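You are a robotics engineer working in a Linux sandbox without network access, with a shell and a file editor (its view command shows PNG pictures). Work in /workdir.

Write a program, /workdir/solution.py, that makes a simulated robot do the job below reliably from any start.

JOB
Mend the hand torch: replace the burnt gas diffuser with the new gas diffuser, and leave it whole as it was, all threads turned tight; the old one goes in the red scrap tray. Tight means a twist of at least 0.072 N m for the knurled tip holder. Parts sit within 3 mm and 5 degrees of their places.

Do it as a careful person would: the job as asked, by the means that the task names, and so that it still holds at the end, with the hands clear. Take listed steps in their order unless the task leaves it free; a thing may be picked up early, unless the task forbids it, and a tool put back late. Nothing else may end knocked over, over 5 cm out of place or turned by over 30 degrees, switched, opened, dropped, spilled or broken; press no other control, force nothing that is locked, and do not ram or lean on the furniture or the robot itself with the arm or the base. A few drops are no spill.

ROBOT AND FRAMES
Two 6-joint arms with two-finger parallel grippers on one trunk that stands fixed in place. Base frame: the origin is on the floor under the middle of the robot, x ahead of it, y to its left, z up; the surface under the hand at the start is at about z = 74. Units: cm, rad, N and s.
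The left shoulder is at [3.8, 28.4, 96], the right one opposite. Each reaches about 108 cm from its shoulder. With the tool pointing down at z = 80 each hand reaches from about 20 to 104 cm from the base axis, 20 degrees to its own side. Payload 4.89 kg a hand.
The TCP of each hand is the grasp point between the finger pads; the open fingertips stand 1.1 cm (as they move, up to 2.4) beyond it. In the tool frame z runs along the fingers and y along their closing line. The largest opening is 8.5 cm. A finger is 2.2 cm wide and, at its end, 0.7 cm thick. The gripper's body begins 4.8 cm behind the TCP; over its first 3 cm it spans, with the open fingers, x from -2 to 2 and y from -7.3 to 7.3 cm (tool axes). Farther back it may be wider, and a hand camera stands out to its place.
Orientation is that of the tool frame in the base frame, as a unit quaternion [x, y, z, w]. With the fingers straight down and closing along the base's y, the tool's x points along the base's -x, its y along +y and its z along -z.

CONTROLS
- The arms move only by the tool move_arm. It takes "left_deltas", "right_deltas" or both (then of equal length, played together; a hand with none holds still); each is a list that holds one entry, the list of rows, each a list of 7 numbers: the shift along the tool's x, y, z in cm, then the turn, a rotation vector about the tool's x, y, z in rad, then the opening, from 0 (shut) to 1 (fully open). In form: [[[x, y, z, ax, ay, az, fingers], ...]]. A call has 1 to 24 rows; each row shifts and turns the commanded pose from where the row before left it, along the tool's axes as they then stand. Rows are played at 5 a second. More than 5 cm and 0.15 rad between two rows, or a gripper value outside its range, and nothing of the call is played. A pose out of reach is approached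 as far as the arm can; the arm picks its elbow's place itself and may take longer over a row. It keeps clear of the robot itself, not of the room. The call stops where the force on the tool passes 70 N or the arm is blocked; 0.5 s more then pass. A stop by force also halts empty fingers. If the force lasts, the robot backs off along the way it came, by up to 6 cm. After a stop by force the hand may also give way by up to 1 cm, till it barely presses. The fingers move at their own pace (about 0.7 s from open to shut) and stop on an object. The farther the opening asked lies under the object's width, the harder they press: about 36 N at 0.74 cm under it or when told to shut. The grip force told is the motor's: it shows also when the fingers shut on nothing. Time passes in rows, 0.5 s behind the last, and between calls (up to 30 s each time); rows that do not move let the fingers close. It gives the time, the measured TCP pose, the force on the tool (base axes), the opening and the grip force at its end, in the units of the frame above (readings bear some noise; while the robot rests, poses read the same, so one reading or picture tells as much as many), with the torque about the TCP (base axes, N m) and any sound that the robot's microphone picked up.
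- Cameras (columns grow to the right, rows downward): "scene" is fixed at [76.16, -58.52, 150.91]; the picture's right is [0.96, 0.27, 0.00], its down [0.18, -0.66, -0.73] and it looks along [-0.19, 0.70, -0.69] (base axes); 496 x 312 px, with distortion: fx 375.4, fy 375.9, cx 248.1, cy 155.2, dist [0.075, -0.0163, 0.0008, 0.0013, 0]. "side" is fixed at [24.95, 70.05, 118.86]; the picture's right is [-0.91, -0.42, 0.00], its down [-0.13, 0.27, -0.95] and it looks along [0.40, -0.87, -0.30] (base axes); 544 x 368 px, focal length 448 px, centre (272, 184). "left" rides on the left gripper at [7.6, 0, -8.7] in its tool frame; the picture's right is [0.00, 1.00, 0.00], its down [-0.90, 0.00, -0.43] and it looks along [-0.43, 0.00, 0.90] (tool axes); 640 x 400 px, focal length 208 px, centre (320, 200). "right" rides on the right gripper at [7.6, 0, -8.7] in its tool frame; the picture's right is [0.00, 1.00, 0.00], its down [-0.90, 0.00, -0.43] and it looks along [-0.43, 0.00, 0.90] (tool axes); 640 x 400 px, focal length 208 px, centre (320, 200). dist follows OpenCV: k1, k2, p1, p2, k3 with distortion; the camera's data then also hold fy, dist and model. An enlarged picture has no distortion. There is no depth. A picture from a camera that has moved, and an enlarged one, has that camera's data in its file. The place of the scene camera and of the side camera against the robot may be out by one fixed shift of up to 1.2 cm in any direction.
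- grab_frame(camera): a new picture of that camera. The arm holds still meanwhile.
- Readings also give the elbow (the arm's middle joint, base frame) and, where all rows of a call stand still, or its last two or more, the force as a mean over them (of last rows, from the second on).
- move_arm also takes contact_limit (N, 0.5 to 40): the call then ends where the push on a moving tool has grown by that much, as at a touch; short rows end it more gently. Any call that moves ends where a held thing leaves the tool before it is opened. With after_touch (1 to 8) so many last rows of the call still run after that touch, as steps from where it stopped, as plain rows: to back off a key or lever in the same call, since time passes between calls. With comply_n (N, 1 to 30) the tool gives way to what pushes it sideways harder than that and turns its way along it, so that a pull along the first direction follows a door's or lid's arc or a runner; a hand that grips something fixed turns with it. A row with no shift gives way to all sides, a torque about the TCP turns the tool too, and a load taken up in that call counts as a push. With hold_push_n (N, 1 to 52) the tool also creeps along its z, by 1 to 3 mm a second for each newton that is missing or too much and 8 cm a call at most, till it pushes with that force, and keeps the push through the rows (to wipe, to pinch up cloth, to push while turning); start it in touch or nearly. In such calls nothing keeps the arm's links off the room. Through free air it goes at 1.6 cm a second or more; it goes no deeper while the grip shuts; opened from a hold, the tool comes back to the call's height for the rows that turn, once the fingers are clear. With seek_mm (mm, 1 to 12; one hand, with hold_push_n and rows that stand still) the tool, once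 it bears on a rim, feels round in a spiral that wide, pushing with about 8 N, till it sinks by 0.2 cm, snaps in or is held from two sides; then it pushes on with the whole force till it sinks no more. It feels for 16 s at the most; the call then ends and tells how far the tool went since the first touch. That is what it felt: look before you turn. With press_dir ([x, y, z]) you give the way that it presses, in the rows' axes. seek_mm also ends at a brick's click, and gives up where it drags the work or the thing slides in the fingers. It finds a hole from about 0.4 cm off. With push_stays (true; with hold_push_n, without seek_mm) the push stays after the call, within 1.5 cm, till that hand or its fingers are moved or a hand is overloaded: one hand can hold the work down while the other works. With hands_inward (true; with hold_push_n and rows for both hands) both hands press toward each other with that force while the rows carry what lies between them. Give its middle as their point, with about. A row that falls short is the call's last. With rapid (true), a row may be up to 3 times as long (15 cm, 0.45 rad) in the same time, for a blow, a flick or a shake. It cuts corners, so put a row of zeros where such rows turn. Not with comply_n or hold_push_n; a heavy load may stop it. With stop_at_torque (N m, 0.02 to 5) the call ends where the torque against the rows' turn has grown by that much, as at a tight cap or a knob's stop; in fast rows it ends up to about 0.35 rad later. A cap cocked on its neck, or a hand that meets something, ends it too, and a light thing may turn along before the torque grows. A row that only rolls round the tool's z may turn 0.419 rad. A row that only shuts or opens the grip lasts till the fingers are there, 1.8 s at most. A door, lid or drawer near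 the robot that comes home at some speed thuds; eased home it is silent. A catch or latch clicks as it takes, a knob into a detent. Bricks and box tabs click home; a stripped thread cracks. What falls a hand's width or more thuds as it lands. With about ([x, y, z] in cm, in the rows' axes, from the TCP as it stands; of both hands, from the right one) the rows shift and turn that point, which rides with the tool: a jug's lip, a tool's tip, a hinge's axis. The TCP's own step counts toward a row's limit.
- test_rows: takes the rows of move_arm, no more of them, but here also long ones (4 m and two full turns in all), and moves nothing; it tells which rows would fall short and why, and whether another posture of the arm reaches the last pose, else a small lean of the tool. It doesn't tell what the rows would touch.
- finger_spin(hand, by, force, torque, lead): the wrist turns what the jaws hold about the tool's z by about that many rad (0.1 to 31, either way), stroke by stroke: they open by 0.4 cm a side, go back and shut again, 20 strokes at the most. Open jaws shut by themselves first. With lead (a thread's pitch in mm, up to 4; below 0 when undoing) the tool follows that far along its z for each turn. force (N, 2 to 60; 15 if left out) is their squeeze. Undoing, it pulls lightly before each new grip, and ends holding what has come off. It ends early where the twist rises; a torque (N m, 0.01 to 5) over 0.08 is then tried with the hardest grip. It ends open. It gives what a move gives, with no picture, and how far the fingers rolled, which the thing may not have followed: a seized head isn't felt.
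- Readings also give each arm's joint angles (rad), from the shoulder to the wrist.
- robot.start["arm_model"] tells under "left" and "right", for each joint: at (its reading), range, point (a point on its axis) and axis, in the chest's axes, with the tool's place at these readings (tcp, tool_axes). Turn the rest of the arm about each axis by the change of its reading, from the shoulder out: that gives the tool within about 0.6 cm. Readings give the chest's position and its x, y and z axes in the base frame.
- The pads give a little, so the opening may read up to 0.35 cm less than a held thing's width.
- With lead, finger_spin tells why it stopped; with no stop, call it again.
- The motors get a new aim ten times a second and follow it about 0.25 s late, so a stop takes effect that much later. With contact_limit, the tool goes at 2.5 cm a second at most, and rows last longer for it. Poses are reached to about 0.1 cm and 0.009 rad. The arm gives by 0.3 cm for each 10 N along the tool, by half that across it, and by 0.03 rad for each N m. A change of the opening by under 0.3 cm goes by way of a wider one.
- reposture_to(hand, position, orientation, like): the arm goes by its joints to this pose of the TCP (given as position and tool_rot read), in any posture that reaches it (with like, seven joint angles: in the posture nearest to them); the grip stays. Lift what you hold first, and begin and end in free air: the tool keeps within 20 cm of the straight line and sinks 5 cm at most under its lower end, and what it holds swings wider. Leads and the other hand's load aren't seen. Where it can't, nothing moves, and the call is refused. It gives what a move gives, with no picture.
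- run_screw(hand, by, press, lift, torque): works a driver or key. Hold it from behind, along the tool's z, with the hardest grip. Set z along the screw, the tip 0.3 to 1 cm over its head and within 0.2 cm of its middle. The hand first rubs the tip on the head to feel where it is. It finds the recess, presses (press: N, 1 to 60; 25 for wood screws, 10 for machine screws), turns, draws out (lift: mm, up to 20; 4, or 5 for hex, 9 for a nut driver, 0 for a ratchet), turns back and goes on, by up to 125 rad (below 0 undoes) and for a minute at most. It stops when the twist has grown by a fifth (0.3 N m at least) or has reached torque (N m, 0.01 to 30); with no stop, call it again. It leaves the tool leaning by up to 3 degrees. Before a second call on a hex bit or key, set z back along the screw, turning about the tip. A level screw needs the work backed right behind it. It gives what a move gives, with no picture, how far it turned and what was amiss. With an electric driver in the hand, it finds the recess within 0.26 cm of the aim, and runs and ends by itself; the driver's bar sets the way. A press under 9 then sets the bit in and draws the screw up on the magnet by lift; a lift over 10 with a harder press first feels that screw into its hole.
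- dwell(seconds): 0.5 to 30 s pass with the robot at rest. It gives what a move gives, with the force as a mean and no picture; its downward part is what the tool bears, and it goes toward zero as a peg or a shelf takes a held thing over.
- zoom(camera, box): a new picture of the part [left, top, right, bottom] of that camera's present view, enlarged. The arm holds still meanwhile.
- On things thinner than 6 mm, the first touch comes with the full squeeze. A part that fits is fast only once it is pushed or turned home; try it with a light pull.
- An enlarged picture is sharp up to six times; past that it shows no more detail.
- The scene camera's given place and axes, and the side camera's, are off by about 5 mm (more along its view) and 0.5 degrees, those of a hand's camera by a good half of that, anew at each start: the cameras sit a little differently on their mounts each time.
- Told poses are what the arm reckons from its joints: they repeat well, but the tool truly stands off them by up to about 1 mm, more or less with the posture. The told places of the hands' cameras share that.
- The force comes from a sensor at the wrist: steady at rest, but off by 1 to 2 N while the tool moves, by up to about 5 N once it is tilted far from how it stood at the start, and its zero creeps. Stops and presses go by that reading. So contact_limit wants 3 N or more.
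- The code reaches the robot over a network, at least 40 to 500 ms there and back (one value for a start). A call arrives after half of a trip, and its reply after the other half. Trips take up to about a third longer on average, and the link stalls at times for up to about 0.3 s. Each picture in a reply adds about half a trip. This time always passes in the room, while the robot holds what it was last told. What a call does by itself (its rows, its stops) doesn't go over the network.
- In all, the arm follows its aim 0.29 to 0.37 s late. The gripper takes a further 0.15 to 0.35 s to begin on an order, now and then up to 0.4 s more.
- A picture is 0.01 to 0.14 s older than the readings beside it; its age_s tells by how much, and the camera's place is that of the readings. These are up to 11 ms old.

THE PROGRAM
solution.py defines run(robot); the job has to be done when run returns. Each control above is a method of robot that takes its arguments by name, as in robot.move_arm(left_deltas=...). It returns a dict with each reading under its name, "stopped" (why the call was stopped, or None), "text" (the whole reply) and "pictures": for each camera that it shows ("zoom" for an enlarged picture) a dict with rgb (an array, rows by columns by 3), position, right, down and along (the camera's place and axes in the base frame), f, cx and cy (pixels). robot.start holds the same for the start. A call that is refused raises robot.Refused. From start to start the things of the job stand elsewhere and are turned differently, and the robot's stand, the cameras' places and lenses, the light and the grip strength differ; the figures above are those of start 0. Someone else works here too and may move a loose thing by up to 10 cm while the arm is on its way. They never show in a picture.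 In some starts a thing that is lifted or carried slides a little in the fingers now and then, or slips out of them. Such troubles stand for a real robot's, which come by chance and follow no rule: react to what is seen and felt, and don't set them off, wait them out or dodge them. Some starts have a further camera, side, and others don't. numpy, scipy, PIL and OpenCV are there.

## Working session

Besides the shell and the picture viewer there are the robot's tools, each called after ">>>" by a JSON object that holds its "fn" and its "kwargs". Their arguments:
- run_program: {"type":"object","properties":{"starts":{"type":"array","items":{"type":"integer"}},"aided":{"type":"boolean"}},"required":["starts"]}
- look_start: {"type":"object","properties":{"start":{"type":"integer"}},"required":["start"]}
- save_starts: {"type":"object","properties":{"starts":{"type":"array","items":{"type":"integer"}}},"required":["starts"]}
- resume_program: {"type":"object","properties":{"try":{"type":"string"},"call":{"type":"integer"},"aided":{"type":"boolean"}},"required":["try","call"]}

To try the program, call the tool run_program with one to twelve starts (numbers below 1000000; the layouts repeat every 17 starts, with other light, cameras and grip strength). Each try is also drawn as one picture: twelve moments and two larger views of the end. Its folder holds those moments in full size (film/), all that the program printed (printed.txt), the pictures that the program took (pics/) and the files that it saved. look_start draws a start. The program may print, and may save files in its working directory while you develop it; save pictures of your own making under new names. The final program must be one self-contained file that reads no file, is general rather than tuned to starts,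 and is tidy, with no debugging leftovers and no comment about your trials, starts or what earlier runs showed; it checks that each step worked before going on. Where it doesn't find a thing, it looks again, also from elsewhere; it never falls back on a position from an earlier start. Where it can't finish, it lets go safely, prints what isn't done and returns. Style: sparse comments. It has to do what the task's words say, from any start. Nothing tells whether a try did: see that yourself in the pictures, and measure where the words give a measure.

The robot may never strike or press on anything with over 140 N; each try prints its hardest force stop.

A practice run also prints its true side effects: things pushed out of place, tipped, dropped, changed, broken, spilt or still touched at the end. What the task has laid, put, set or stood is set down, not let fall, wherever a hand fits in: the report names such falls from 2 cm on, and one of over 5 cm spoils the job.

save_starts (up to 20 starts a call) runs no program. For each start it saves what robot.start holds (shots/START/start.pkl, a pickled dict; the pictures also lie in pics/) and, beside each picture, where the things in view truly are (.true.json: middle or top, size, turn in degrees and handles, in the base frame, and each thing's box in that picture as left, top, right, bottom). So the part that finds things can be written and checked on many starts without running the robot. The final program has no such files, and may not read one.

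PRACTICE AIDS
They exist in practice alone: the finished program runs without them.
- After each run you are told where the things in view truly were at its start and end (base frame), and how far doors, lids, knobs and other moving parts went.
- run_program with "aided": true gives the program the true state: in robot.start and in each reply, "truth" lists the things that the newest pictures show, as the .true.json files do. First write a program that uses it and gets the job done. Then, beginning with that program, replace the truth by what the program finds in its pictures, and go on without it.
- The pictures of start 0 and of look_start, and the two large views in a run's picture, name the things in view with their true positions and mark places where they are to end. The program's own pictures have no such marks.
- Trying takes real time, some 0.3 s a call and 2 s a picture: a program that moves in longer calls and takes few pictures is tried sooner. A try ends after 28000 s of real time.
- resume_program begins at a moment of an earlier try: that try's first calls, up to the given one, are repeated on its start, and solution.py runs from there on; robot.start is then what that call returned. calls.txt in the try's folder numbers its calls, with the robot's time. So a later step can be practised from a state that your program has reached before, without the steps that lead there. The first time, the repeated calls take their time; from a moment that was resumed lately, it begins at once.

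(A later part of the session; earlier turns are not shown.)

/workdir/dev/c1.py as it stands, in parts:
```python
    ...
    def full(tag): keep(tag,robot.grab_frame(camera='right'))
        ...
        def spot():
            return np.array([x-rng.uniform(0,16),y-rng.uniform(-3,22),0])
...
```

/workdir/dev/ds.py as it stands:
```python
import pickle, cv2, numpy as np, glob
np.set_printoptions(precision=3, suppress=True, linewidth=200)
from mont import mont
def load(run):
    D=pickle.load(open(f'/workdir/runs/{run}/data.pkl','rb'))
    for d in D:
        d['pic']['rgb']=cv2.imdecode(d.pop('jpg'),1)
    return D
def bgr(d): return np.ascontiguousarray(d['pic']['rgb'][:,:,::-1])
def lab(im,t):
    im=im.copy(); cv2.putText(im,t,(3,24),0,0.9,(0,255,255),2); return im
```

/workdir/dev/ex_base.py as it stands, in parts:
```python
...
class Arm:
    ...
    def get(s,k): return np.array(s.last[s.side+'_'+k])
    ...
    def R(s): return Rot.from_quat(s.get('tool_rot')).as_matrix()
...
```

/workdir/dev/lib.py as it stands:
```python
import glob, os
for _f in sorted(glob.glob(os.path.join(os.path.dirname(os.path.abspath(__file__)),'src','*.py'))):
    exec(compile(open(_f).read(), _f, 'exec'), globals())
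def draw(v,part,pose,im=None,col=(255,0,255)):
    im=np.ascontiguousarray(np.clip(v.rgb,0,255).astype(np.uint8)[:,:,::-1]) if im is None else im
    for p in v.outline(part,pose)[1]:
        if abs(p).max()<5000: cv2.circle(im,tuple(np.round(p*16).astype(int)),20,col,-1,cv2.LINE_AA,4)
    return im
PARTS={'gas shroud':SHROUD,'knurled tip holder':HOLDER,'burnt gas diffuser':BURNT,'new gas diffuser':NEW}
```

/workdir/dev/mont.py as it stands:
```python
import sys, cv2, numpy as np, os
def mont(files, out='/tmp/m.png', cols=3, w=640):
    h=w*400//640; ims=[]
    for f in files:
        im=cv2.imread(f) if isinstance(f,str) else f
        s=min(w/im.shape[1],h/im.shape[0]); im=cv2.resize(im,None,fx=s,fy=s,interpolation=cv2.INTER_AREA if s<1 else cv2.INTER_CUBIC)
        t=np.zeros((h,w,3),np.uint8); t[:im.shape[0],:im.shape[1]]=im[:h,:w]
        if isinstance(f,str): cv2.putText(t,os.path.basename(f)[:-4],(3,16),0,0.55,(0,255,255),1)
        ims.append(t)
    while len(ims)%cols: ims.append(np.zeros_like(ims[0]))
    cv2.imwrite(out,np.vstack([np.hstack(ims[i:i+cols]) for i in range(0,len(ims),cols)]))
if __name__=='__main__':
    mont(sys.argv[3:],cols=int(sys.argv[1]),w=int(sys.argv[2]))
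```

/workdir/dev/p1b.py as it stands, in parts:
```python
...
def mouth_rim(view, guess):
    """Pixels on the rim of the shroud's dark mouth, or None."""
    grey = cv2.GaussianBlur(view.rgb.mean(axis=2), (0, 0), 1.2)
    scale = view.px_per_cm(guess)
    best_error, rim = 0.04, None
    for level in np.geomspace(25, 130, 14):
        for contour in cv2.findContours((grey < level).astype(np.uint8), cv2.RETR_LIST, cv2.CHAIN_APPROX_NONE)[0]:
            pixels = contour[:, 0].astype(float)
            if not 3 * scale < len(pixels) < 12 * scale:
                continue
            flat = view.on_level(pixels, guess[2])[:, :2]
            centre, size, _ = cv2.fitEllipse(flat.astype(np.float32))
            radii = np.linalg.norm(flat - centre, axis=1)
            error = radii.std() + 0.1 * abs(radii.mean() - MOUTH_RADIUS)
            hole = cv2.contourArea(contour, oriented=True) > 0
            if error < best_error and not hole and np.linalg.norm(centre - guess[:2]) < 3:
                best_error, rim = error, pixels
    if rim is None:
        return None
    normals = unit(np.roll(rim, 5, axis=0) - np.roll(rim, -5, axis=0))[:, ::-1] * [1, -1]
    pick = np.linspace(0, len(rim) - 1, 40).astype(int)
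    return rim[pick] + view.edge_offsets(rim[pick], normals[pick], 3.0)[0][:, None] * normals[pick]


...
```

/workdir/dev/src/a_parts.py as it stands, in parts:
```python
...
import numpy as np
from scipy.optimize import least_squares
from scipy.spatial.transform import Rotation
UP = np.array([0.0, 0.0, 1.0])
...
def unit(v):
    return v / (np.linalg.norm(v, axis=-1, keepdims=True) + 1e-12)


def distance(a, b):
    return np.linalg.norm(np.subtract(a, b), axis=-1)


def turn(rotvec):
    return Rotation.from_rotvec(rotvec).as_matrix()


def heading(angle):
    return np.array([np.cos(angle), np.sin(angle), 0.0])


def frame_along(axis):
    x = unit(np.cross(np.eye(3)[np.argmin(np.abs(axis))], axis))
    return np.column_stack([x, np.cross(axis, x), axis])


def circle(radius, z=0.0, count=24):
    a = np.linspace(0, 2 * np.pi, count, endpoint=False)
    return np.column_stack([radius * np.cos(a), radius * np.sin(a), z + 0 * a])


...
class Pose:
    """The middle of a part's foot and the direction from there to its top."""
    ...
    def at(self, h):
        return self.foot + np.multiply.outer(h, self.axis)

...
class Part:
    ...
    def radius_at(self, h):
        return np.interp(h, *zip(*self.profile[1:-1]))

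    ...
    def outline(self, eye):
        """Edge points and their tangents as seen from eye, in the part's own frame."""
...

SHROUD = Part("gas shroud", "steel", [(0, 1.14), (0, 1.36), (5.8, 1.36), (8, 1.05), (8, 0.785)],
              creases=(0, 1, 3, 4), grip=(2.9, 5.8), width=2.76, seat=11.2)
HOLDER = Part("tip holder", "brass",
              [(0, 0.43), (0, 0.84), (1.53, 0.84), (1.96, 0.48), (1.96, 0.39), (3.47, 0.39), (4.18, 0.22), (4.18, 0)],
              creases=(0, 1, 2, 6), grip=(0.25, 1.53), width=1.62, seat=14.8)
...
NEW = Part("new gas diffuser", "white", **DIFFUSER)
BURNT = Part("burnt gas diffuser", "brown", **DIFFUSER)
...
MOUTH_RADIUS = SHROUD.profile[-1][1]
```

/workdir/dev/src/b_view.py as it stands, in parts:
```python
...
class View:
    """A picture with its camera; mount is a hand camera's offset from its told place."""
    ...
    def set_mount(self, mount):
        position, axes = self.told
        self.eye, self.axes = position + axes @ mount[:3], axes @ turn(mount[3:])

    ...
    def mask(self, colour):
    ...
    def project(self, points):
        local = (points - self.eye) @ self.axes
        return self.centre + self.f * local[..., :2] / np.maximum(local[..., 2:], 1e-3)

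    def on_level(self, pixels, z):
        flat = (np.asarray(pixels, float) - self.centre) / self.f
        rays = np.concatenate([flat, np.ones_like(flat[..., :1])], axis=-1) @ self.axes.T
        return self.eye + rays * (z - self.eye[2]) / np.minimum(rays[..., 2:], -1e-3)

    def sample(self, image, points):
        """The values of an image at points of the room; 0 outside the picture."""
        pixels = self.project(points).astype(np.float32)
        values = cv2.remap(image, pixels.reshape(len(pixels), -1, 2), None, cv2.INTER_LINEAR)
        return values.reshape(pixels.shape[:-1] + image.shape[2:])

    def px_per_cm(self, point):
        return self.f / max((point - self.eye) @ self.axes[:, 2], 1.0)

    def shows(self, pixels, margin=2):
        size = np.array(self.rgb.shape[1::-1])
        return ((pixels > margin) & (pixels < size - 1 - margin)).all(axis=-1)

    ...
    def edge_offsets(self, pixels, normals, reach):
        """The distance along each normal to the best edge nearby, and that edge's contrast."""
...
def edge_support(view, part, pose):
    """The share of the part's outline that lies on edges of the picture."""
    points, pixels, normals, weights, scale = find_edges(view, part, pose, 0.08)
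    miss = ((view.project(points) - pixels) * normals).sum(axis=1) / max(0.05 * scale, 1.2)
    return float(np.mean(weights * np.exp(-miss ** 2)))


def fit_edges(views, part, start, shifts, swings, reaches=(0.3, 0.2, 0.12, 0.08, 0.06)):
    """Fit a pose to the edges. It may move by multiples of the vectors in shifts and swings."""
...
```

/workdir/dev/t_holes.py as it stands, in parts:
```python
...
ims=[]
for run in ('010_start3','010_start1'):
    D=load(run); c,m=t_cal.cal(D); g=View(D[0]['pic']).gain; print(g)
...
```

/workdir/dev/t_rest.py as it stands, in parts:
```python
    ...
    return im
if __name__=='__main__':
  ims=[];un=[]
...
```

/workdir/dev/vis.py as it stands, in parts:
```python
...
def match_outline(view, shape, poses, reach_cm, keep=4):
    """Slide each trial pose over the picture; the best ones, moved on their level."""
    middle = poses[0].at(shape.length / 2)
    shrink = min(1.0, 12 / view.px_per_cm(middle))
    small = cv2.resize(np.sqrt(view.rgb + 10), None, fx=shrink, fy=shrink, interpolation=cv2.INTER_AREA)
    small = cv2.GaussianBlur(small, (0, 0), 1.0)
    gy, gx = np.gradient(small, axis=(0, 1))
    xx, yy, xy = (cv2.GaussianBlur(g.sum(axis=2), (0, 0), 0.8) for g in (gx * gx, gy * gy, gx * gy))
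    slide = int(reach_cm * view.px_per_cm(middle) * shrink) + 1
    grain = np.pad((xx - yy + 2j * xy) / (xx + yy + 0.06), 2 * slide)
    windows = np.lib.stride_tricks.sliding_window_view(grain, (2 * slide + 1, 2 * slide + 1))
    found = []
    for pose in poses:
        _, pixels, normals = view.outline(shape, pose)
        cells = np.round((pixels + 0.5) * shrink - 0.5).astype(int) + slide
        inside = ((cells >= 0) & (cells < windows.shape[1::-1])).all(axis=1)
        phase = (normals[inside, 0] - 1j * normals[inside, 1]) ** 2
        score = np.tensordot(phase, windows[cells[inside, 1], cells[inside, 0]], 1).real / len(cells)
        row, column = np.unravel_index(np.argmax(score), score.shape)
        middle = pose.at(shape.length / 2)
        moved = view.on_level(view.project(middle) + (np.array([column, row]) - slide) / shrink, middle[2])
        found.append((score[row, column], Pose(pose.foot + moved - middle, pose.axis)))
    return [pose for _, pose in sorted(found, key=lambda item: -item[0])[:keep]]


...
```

```bash
cd /workdir/dev; cat > src/d_spot.py <<'E'


# ---------------------------------------------------------------- finding the parts

def mouth_rim(view, guess):
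    """Pixels on the rim of the shroud's dark mouth, or None."""
    grey = cv2.GaussianBlur(view.rgb.mean(axis=2), (0, 0), 1.2)
    scale = view.px_per_cm(guess)
    best_error, rim = 0.04, None
    for level in np.geomspace(25, 130, 14):
        for contour in cv2.findContours((grey < level).astype(np.uint8), cv2.RETR_LIST, cv2.CHAIN_APPROX_NONE)[0]:
            pixels = contour[:, 0].astype(float)
            if not 3 * scale < len(pixels) < 12 * scale:
                continue
            flat = view.on_level(pixels, guess[2])[:, :2]
            centre = cv2.fitEllipse(flat.astype(np.float32))[0]
            radii = distance(flat, centre)
            error = radii.std() + 0.1 * abs(radii.mean() - MOUTH_RADIUS)
            dark_inside = cv2.contourArea(contour, oriented=True) < 0
            if error < best_error and dark_inside and distance(centre, guess[:2]) < 3:
                best_error, rim = error, pixels
    if rim is None:
        return None
    normals = unit(np.roll(rim, 5, axis=0) - np.roll(rim, -5, axis=0))[:, ::-1] * [1, -1]
    pick = np.linspace(0, len(rim) - 1, 40).astype(int)
    return rim[pick] + view.edge_offsets(rim[pick], normals[pick], 3.0)[0][:, None] * normals[pick]


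def solve_mount(sights, guess):
    """The mouth's place and the camera's mount from (view, rim) pairs, and the misfit that is left."""
    def misses(x):
        found = []
        for view, rim in sights:
            view.set_mount(x[4:])
            found.append(distance(view.on_level(rim, x[2])[:, :2], x[:2]) - x[3])
        return np.concatenate(found)

    spread = np.array([0.3, 0.3, 0.3, 0.005, 0.005, 0.005])
    start = np.concatenate([guess, [MOUTH_RADIUS], np.zeros(6)])
    x = least_squares(lambda x: np.concatenate([misses(x) / 0.06, x[4:] / spread]), start,
                      loss="soft_l1", x_scale=np.concatenate([np.full(4, 0.3), spread])).x
    return x[:3], x[4:], float(np.sqrt(np.mean(misses(x) ** 2)))


def colour_spots(view, part, grid, allowed):
    """The points of a grid of 0.25 cm where a patch of the part's colour and size stands out."""
    flat = view.sample(view.mask(part.colour), grid) * allowed
    score = cv2.GaussianBlur(flat, (0, 0), 2.5) - cv2.GaussianBlur(flat, (0, 0), 5 * part.length)
    near_bench = cv2.blur(view.sample(view.mask("bench"), grid), (48, 48)) > 0.1
    peaks = (score > 0.12) & near_bench & (score == cv2.dilate(score, np.ones((15, 15), np.uint8)))
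    return grid[peaks], score[peaks]


def resting_poses(part, spot):
    """The ways in which a part may stand or lie on a spot."""
    poses = [Pose(spot, UP)]
    if part is SHROUD:
        poses.append(Pose(spot + part.length * UP, -UP))
    count, dips = {SHROUD: (60, [0]), HOLDER: (36, [0, -0.2])}.get(part, (24, [0]))
    for angle, dip in product(np.arange(count) * 2 * np.pi / count, dips):
        axis = unit(heading(angle) + dip * UP)
        poses.append(Pose(spot + (part.radius - 1.5 * dip) * UP - part.length / 2 * axis * [1, 1, 0], axis))
    return poses


def match_outline(view, part, poses, reach_cm, keep):
    """Slide each trial pose over the picture; the best ones, moved on their level."""
    scale = view.px_per_cm(part.middle(poses[0]))
    shrink = min(1.0, 12 / scale)
    small = cv2.resize(view.tone, None, fx=shrink, fy=shrink, interpolation=cv2.INTER_AREA)
    gy, gx = np.gradient(cv2.GaussianBlur(small, (0, 0), 1.0), axis=(0, 1))
    xx, yy, xy = (cv2.GaussianBlur(g.sum(axis=2), (0, 0), 0.8) for g in (gx * gx, gy * gy, gx * gy))
    slide = int(reach_cm * scale * shrink) + 1
    grain = np.pad((xx - yy + 2j * xy) / (xx + yy + 0.06), 2 * slide)
    windows = np.lib.stride_tricks.sliding_window_view(grain, (2 * slide + 1, 2 * slide + 1))
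    found = []
    for pose in poses:
        _, pixels, normals = view.outline(part, pose)
        cells = np.round((pixels + 0.5) * shrink - 0.5).astype(int) + slide
        inside = ((cells >= 0) & (cells < windows.shape[1::-1])).all(axis=1)
        phase = (normals[inside, 0] - 1j * normals[inside, 1]) ** 2
        score = np.tensordot(phase, windows[cells[inside, 1], cells[inside, 0]], 1).real / len(cells)
        row, column = np.unravel_index(np.argmax(score), score.shape)
        middle = part.middle(pose)
        moved = view.on_level(view.project(middle) + (np.array([column, row]) - slide) / shrink, middle[2])
        found.append((score[row, column], Pose(pose.foot + moved - middle, pose.axis)))
    return [pose for _, pose in sorted(found, key=lambda item: -item[0])[:keep]]


def refine(views, part, pose):
    lean = 0.01 if abs(pose.axis[2]) > 0.995 else 0.12
    shifts = np.diag([0.5, 0.5, 0.5 if len(views) > 1 else 0.05])
    return fit_edges(views, part, pose, shifts, lean * frame_along(pose.axis).T[:2])


def ring_on(view, pose, h, radius):
    """Points round a part's axis, and which of them face the camera."""
    out = circle(1, count=60) @ frame_along(pose.axis).T
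    points = pose.at(h) + radius * out
    return points, (out * unit(view.eye - points)).sum(axis=1) > 0.15


def likeness(view, part, pose):
    """How much the picture looks like the part in this pose; 0 if the colours are wrong."""
    body = np.vstack([ring_on(view, pose, h, 0.7 * part.radius_at(h))[0] for h in np.linspace(0.2, part.length, 8)])
    if view.sample(view.mask(part.colour), body[None]).mean() < 0.3:
        return 0.0
    if part is NEW and abs(pose.axis[2]) > 0.9:
        end = part.length * (pose.axis[2] > 0)
        bore, face = (view.sample(view.rgb, ring_on(view, pose, end, r)[0][None]).mean() for r in (0.3, 0.7))
        if bore > 0.8 * face:
            return 0.0
    return edge_support(view, part, pose)


def identify(view, part, spot, reach_cm=2.0):
    """The best pose of a part resting near a spot, and its likeness."""
    poses = [refine([view], part, pose) for pose in match_outline(view, part, resting_poses(part, spot), reach_cm, 5)]
    return max(((pose, likeness(view, part, pose)) for pose in poses), key=lambda item: item[1])


def right_way_up(views, part, pose):
    """A diffuser's gas holes lie nearer to its top than to its foot."""
    darkness = np.zeros(2)
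    for view, (index, h) in product(views, enumerate((0.8, 1.2))):
        points, facing = ring_on(view, pose, h, part.radius)
        if facing.sum() > 8:
            grey = view.sample(view.rgb, points[facing][None])[0].mean(axis=1)
            darkness[index] += np.mean(1 - grey / np.maximum(grey_closing(grey, 7), 1))
    return Pose(pose.at(part.length), -pose.axis) if darkness[0] > 1.5 * darkness[1] + 0.01 else pose


def fit_held(view, part, pose, tool_axes):
    """The pose of a part between the fingers, which may have slid or swung on the pads."""
    x, y, z = tool_axes.T
    middle = part.middle(pose)
    trials = []
    for swing, across, along in product(np.arange(-4, 5) * 0.1, np.arange(-3, 4) * 0.15, np.arange(-3, 7) * 0.15):
        axis = turn(swing * y) @ pose.axis
        trials.append(Pose(middle + across * x + along * z - part.length / 2 * axis, axis))
    trials.sort(key=lambda trial: -edge_support(view, part, trial))
    fits = [fit_edges([view], part, trial, [0.3 * x, 0.03 * y, 0.3 * z], [0.1 * y, 0.005 * x], (0.12, 0.08, 0.06))
            for trial in [pose] + trials[:4]]
    return max(fits, key=lambda fit: edge_support(view, part, fit))
E
sed -i 's/^from scipy.optimize import least_squares/from scipy.ndimage import grey_closing\nfrom scipy.optimize import least_squares/' src/a_parts.py
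cat > t_id.py <<'E'
from ds import *
from lib import *
import time
def cal(D):
    C=[d for d in D if d['tag']=='cal']; g=View(D[0]['pic']).gain
    S=np.array(C[0]['truth']['gas shroud']['centre'])+[0,0,4]
    s=[(v,mouth_rim(v,S)) for v in [View(d['pic'],gain=g) for d in C]]; s=[q for q in s if q[1] is not None]
    c,m,e=solve_mount(s,S); return c,m,g
if __name__=='__main__':
  ims=[]; rng=np.random.default_rng(0)
  for run in ('010_start3','010_start1'):
    D=load(run); c,m,g=cal(D)
    for n,part in PARTS.items():
        T=[d for d in D if d['tag']=='rest' and d['part']==n]; t=T[-1]['truth'][n]; C=np.array(t['centre'])
        for d in T:
            v=View(d['pic'],m,g)
            if not v.shows(v.project(C),20): continue
            t0=time.time(); spot=np.array([*(C[:2]+rng.uniform(-1,1,2)),74.])
            p,s=identify(v,part,spot); dt=time.time()-t0
            if part in(NEW,BURNT): p=right_way_up([v],part,p)
            body = np.vstack([ring_on(v, p, h, 0.7 * part.radius_at(h))[0] for h in np.linspace(0.2, part.length, 8)])
            print(run[-1],n[:8],round(s,2),'col',v.sample(v.mask(part.colour), body[None]).mean().round(2),part.middle(p)-C,p.axis,t['tilt'],round(dt,1),'others',[round(identify(v,q,spot)[1],2) for q in PARTS.values() if q is not part])
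            ims.append(draw(v,part,p))
    for d in D:
        if d['tag']=='hand':
            part=PARTS[d['part']]; v=View(d['pic'],m,g); R=d['R']; z0={SHROUD:5.3,HOLDER:2.6,BURNT:2.7}[part]
            t0=time.time(); p=fit_held(v,part,Pose(d['p']+R[:,2]*z0,-R[:,2]),R)
            print('   hand',d['part'],(p.foot-d['p'])@R-[0,0,z0],p.axis@R,round(edge_support(v,part,p),2),round(time.time()-t0,1))
            ims.append(draw(v,part,p))
  mont(ims,cols=6,w=330)
E
python3 t_id.py
```

```text
3 gas shro 0.74 col 0.8 [ 0.023 -0.164 -0.251] [-0.976  0.197  0.095] 83 0.3 others [0.0, 0.0, 0.24]
3 gas shro 0.49 col 0.93 [ 0.047 -0.339 -0.379] [ 0.981 -0.187 -0.052] 83 0.3 others [0.0, 0.0, 0.56]
3 gas shro 0.4 col 0.92 [-0.067 -0.227 -0.359] [-0.954  0.281  0.107] 83 0.3 others [0.0, 0.0, 0.0]
3 knurled  0.84 col 0.88 [-0.016 -0.215 -0.044] [ 0.95  -0.31   0.044] 86 0.3 others [0.0, 0.42, 0.0]
3 knurled  0.78 col 0.9 [-0.006 -0.296 -0.059] [ 0.952 -0.299  0.064] 86 0.3 others [0.0, 0.45, 0.0]
3 knurled  0.84 col 0.84 [-0.05  -0.194 -0.079] [ 0.951 -0.298  0.079] 86 0.3 others [0.0, 0.55, 0.0]
3 burnt ga 0.8 col 0.96 [-0.054 -0.246  0.066] [0.95  0.313 0.002] 90 0.2 others [0.0, 0.44, 0.0]
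3 new gas  0.9 col 0.95 [-0.103 -0.112  0.085] [ 0.044 -0.999 -0.026] 90 0.2 others [0.19, 0.0, 0.0]
3 new gas  0.89 col 0.93 [-0.067 -0.119  0.083] [ 0.026 -1.    -0.003] 90 0.2 others [0.0, 0.0, 0.0]
3 new gas  0.86 col 0.77 [-0.12  -0.158  0.081] [ 0.017 -0.999  0.029] 90 0.2 others [0.36, 0.0, 0.0]
   hand gas shroud [-0.024 -0.068 -0.044] [ 0.004  0.001 -1.   ] 0.93 1.1
   hand gas shroud [-0.09  -0.064 -0.005] [ 0.006  0.    -1.   ] 0.76 1.1
   hand knurled tip holder [-0.005 -0.052 -0.098] [ 0.019 -0.011 -1.   ] 0.82 1.2
   hand knurled tip holder [-0.136 -0.076  0.127] [ 0.001 -0.001 -1.   ] 0.74 1.1
   hand burnt gas diffuser [-0.018 -0.067  0.195] [ 0.025 -0.002 -1.   ] 0.82 0.8
   hand burnt gas diffuser [-0.018 -0.064  0.133] [ 0.027 -0.002 -1.   ] 0.8 0.9
1 gas shro 0.8 col 0.92 [-0.085  0.097  0.047] [-0.005  1.    -0.   ] 90 0.3 others [0.0, 0.0, 0.34]
1 gas shro 0.84 col 0.88 [-0.073  0.091  0.011] [-0.007  1.     0.005] 90 0.3 others [0.0, 0.0, 0.65]
1 gas shro 0.76 col 1.0 [-0.076  0.094  0.067] [-0.005  1.     0.021] 90 0.3 others [0.0, 0.0, 0.49]
1 knurled  0.69 col 0.97 [-0.015  0.125  0.026] [-0.4    0.895 -0.195] 101 0.3 others [0.0, 0.51, 0.0]
1 knurled  0.78 col 0.95 [-0.014  0.149  0.124] [-0.408  0.89  -0.204] 101 0.3 others [0.0, 0.66, 0.0]
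1 knurled  0.74 col 0.95 [-0.018  0.13   0.011] [-0.406  0.898 -0.168] 101 0.3 others [0.0, 0.46, 0.0]
1 burnt ga 0.73 col 0.98 [-0.008  0.261 -0.664] [-0.02   0.999 -0.042] 90 0.2 others [0.0, 0.53, 0.0]
1 burnt ga 0.71 col 0.97 [-0.089 -0.004 -0.679] [-0.036  0.998  0.042] 90 0.3 others [0.0, 0.35, 0.0]
1 burnt ga 0.79 col 0.94 [-0.151  0.47  -0.63 ] [-0.03   1.     0.001] 90 0.2 others [0.0, 0.52, 0.0]
1 new gas  0.0 col 0.0 [-0.488 -0.032 -0.035] [-0.639  0.77  -0.005] 0 0.3 others [0.0, 0.39, 0.48]
1 new gas  0.81 col 0.72 [-0.028  0.145 -0.006] [-0.004 -0.004  1.   ] 0 0.3 others [0.0, 0.26, 0.0]
1 new gas  0.76 col 0.51 [-0.025  0.194  0.014] [-0.004 -0.015  1.   ] 0 0.3 others [0.22, 0.0, 0.0]
   hand gas shroud [ 0.025  0.056 -0.082] [ 0.003 -0.003 -1.   ] 0.92 1.7
   hand gas shroud [ 0.071  0.027 -0.074] [ 0.004 -0.002 -1.   ] 0.87 1.7
   hand knurled tip holder [-0.103  0.048  0.132] [-0.008  0.007 -1.   ] 0.83 1.8
   hand knurled tip holder [-0.104  0.071  0.121] [-0.007  0.007 -1.   ] 0.83 1.7
   hand burnt gas diffuser [-0.096  0.022  0.238] [ 0.007 -0.001 -1.   ] 0.81 1.4
   hand burnt gas diffuser [-0.156  0.032  0.271] [ 0.003 -0.002 -1.   ] 0.83 1.3
```

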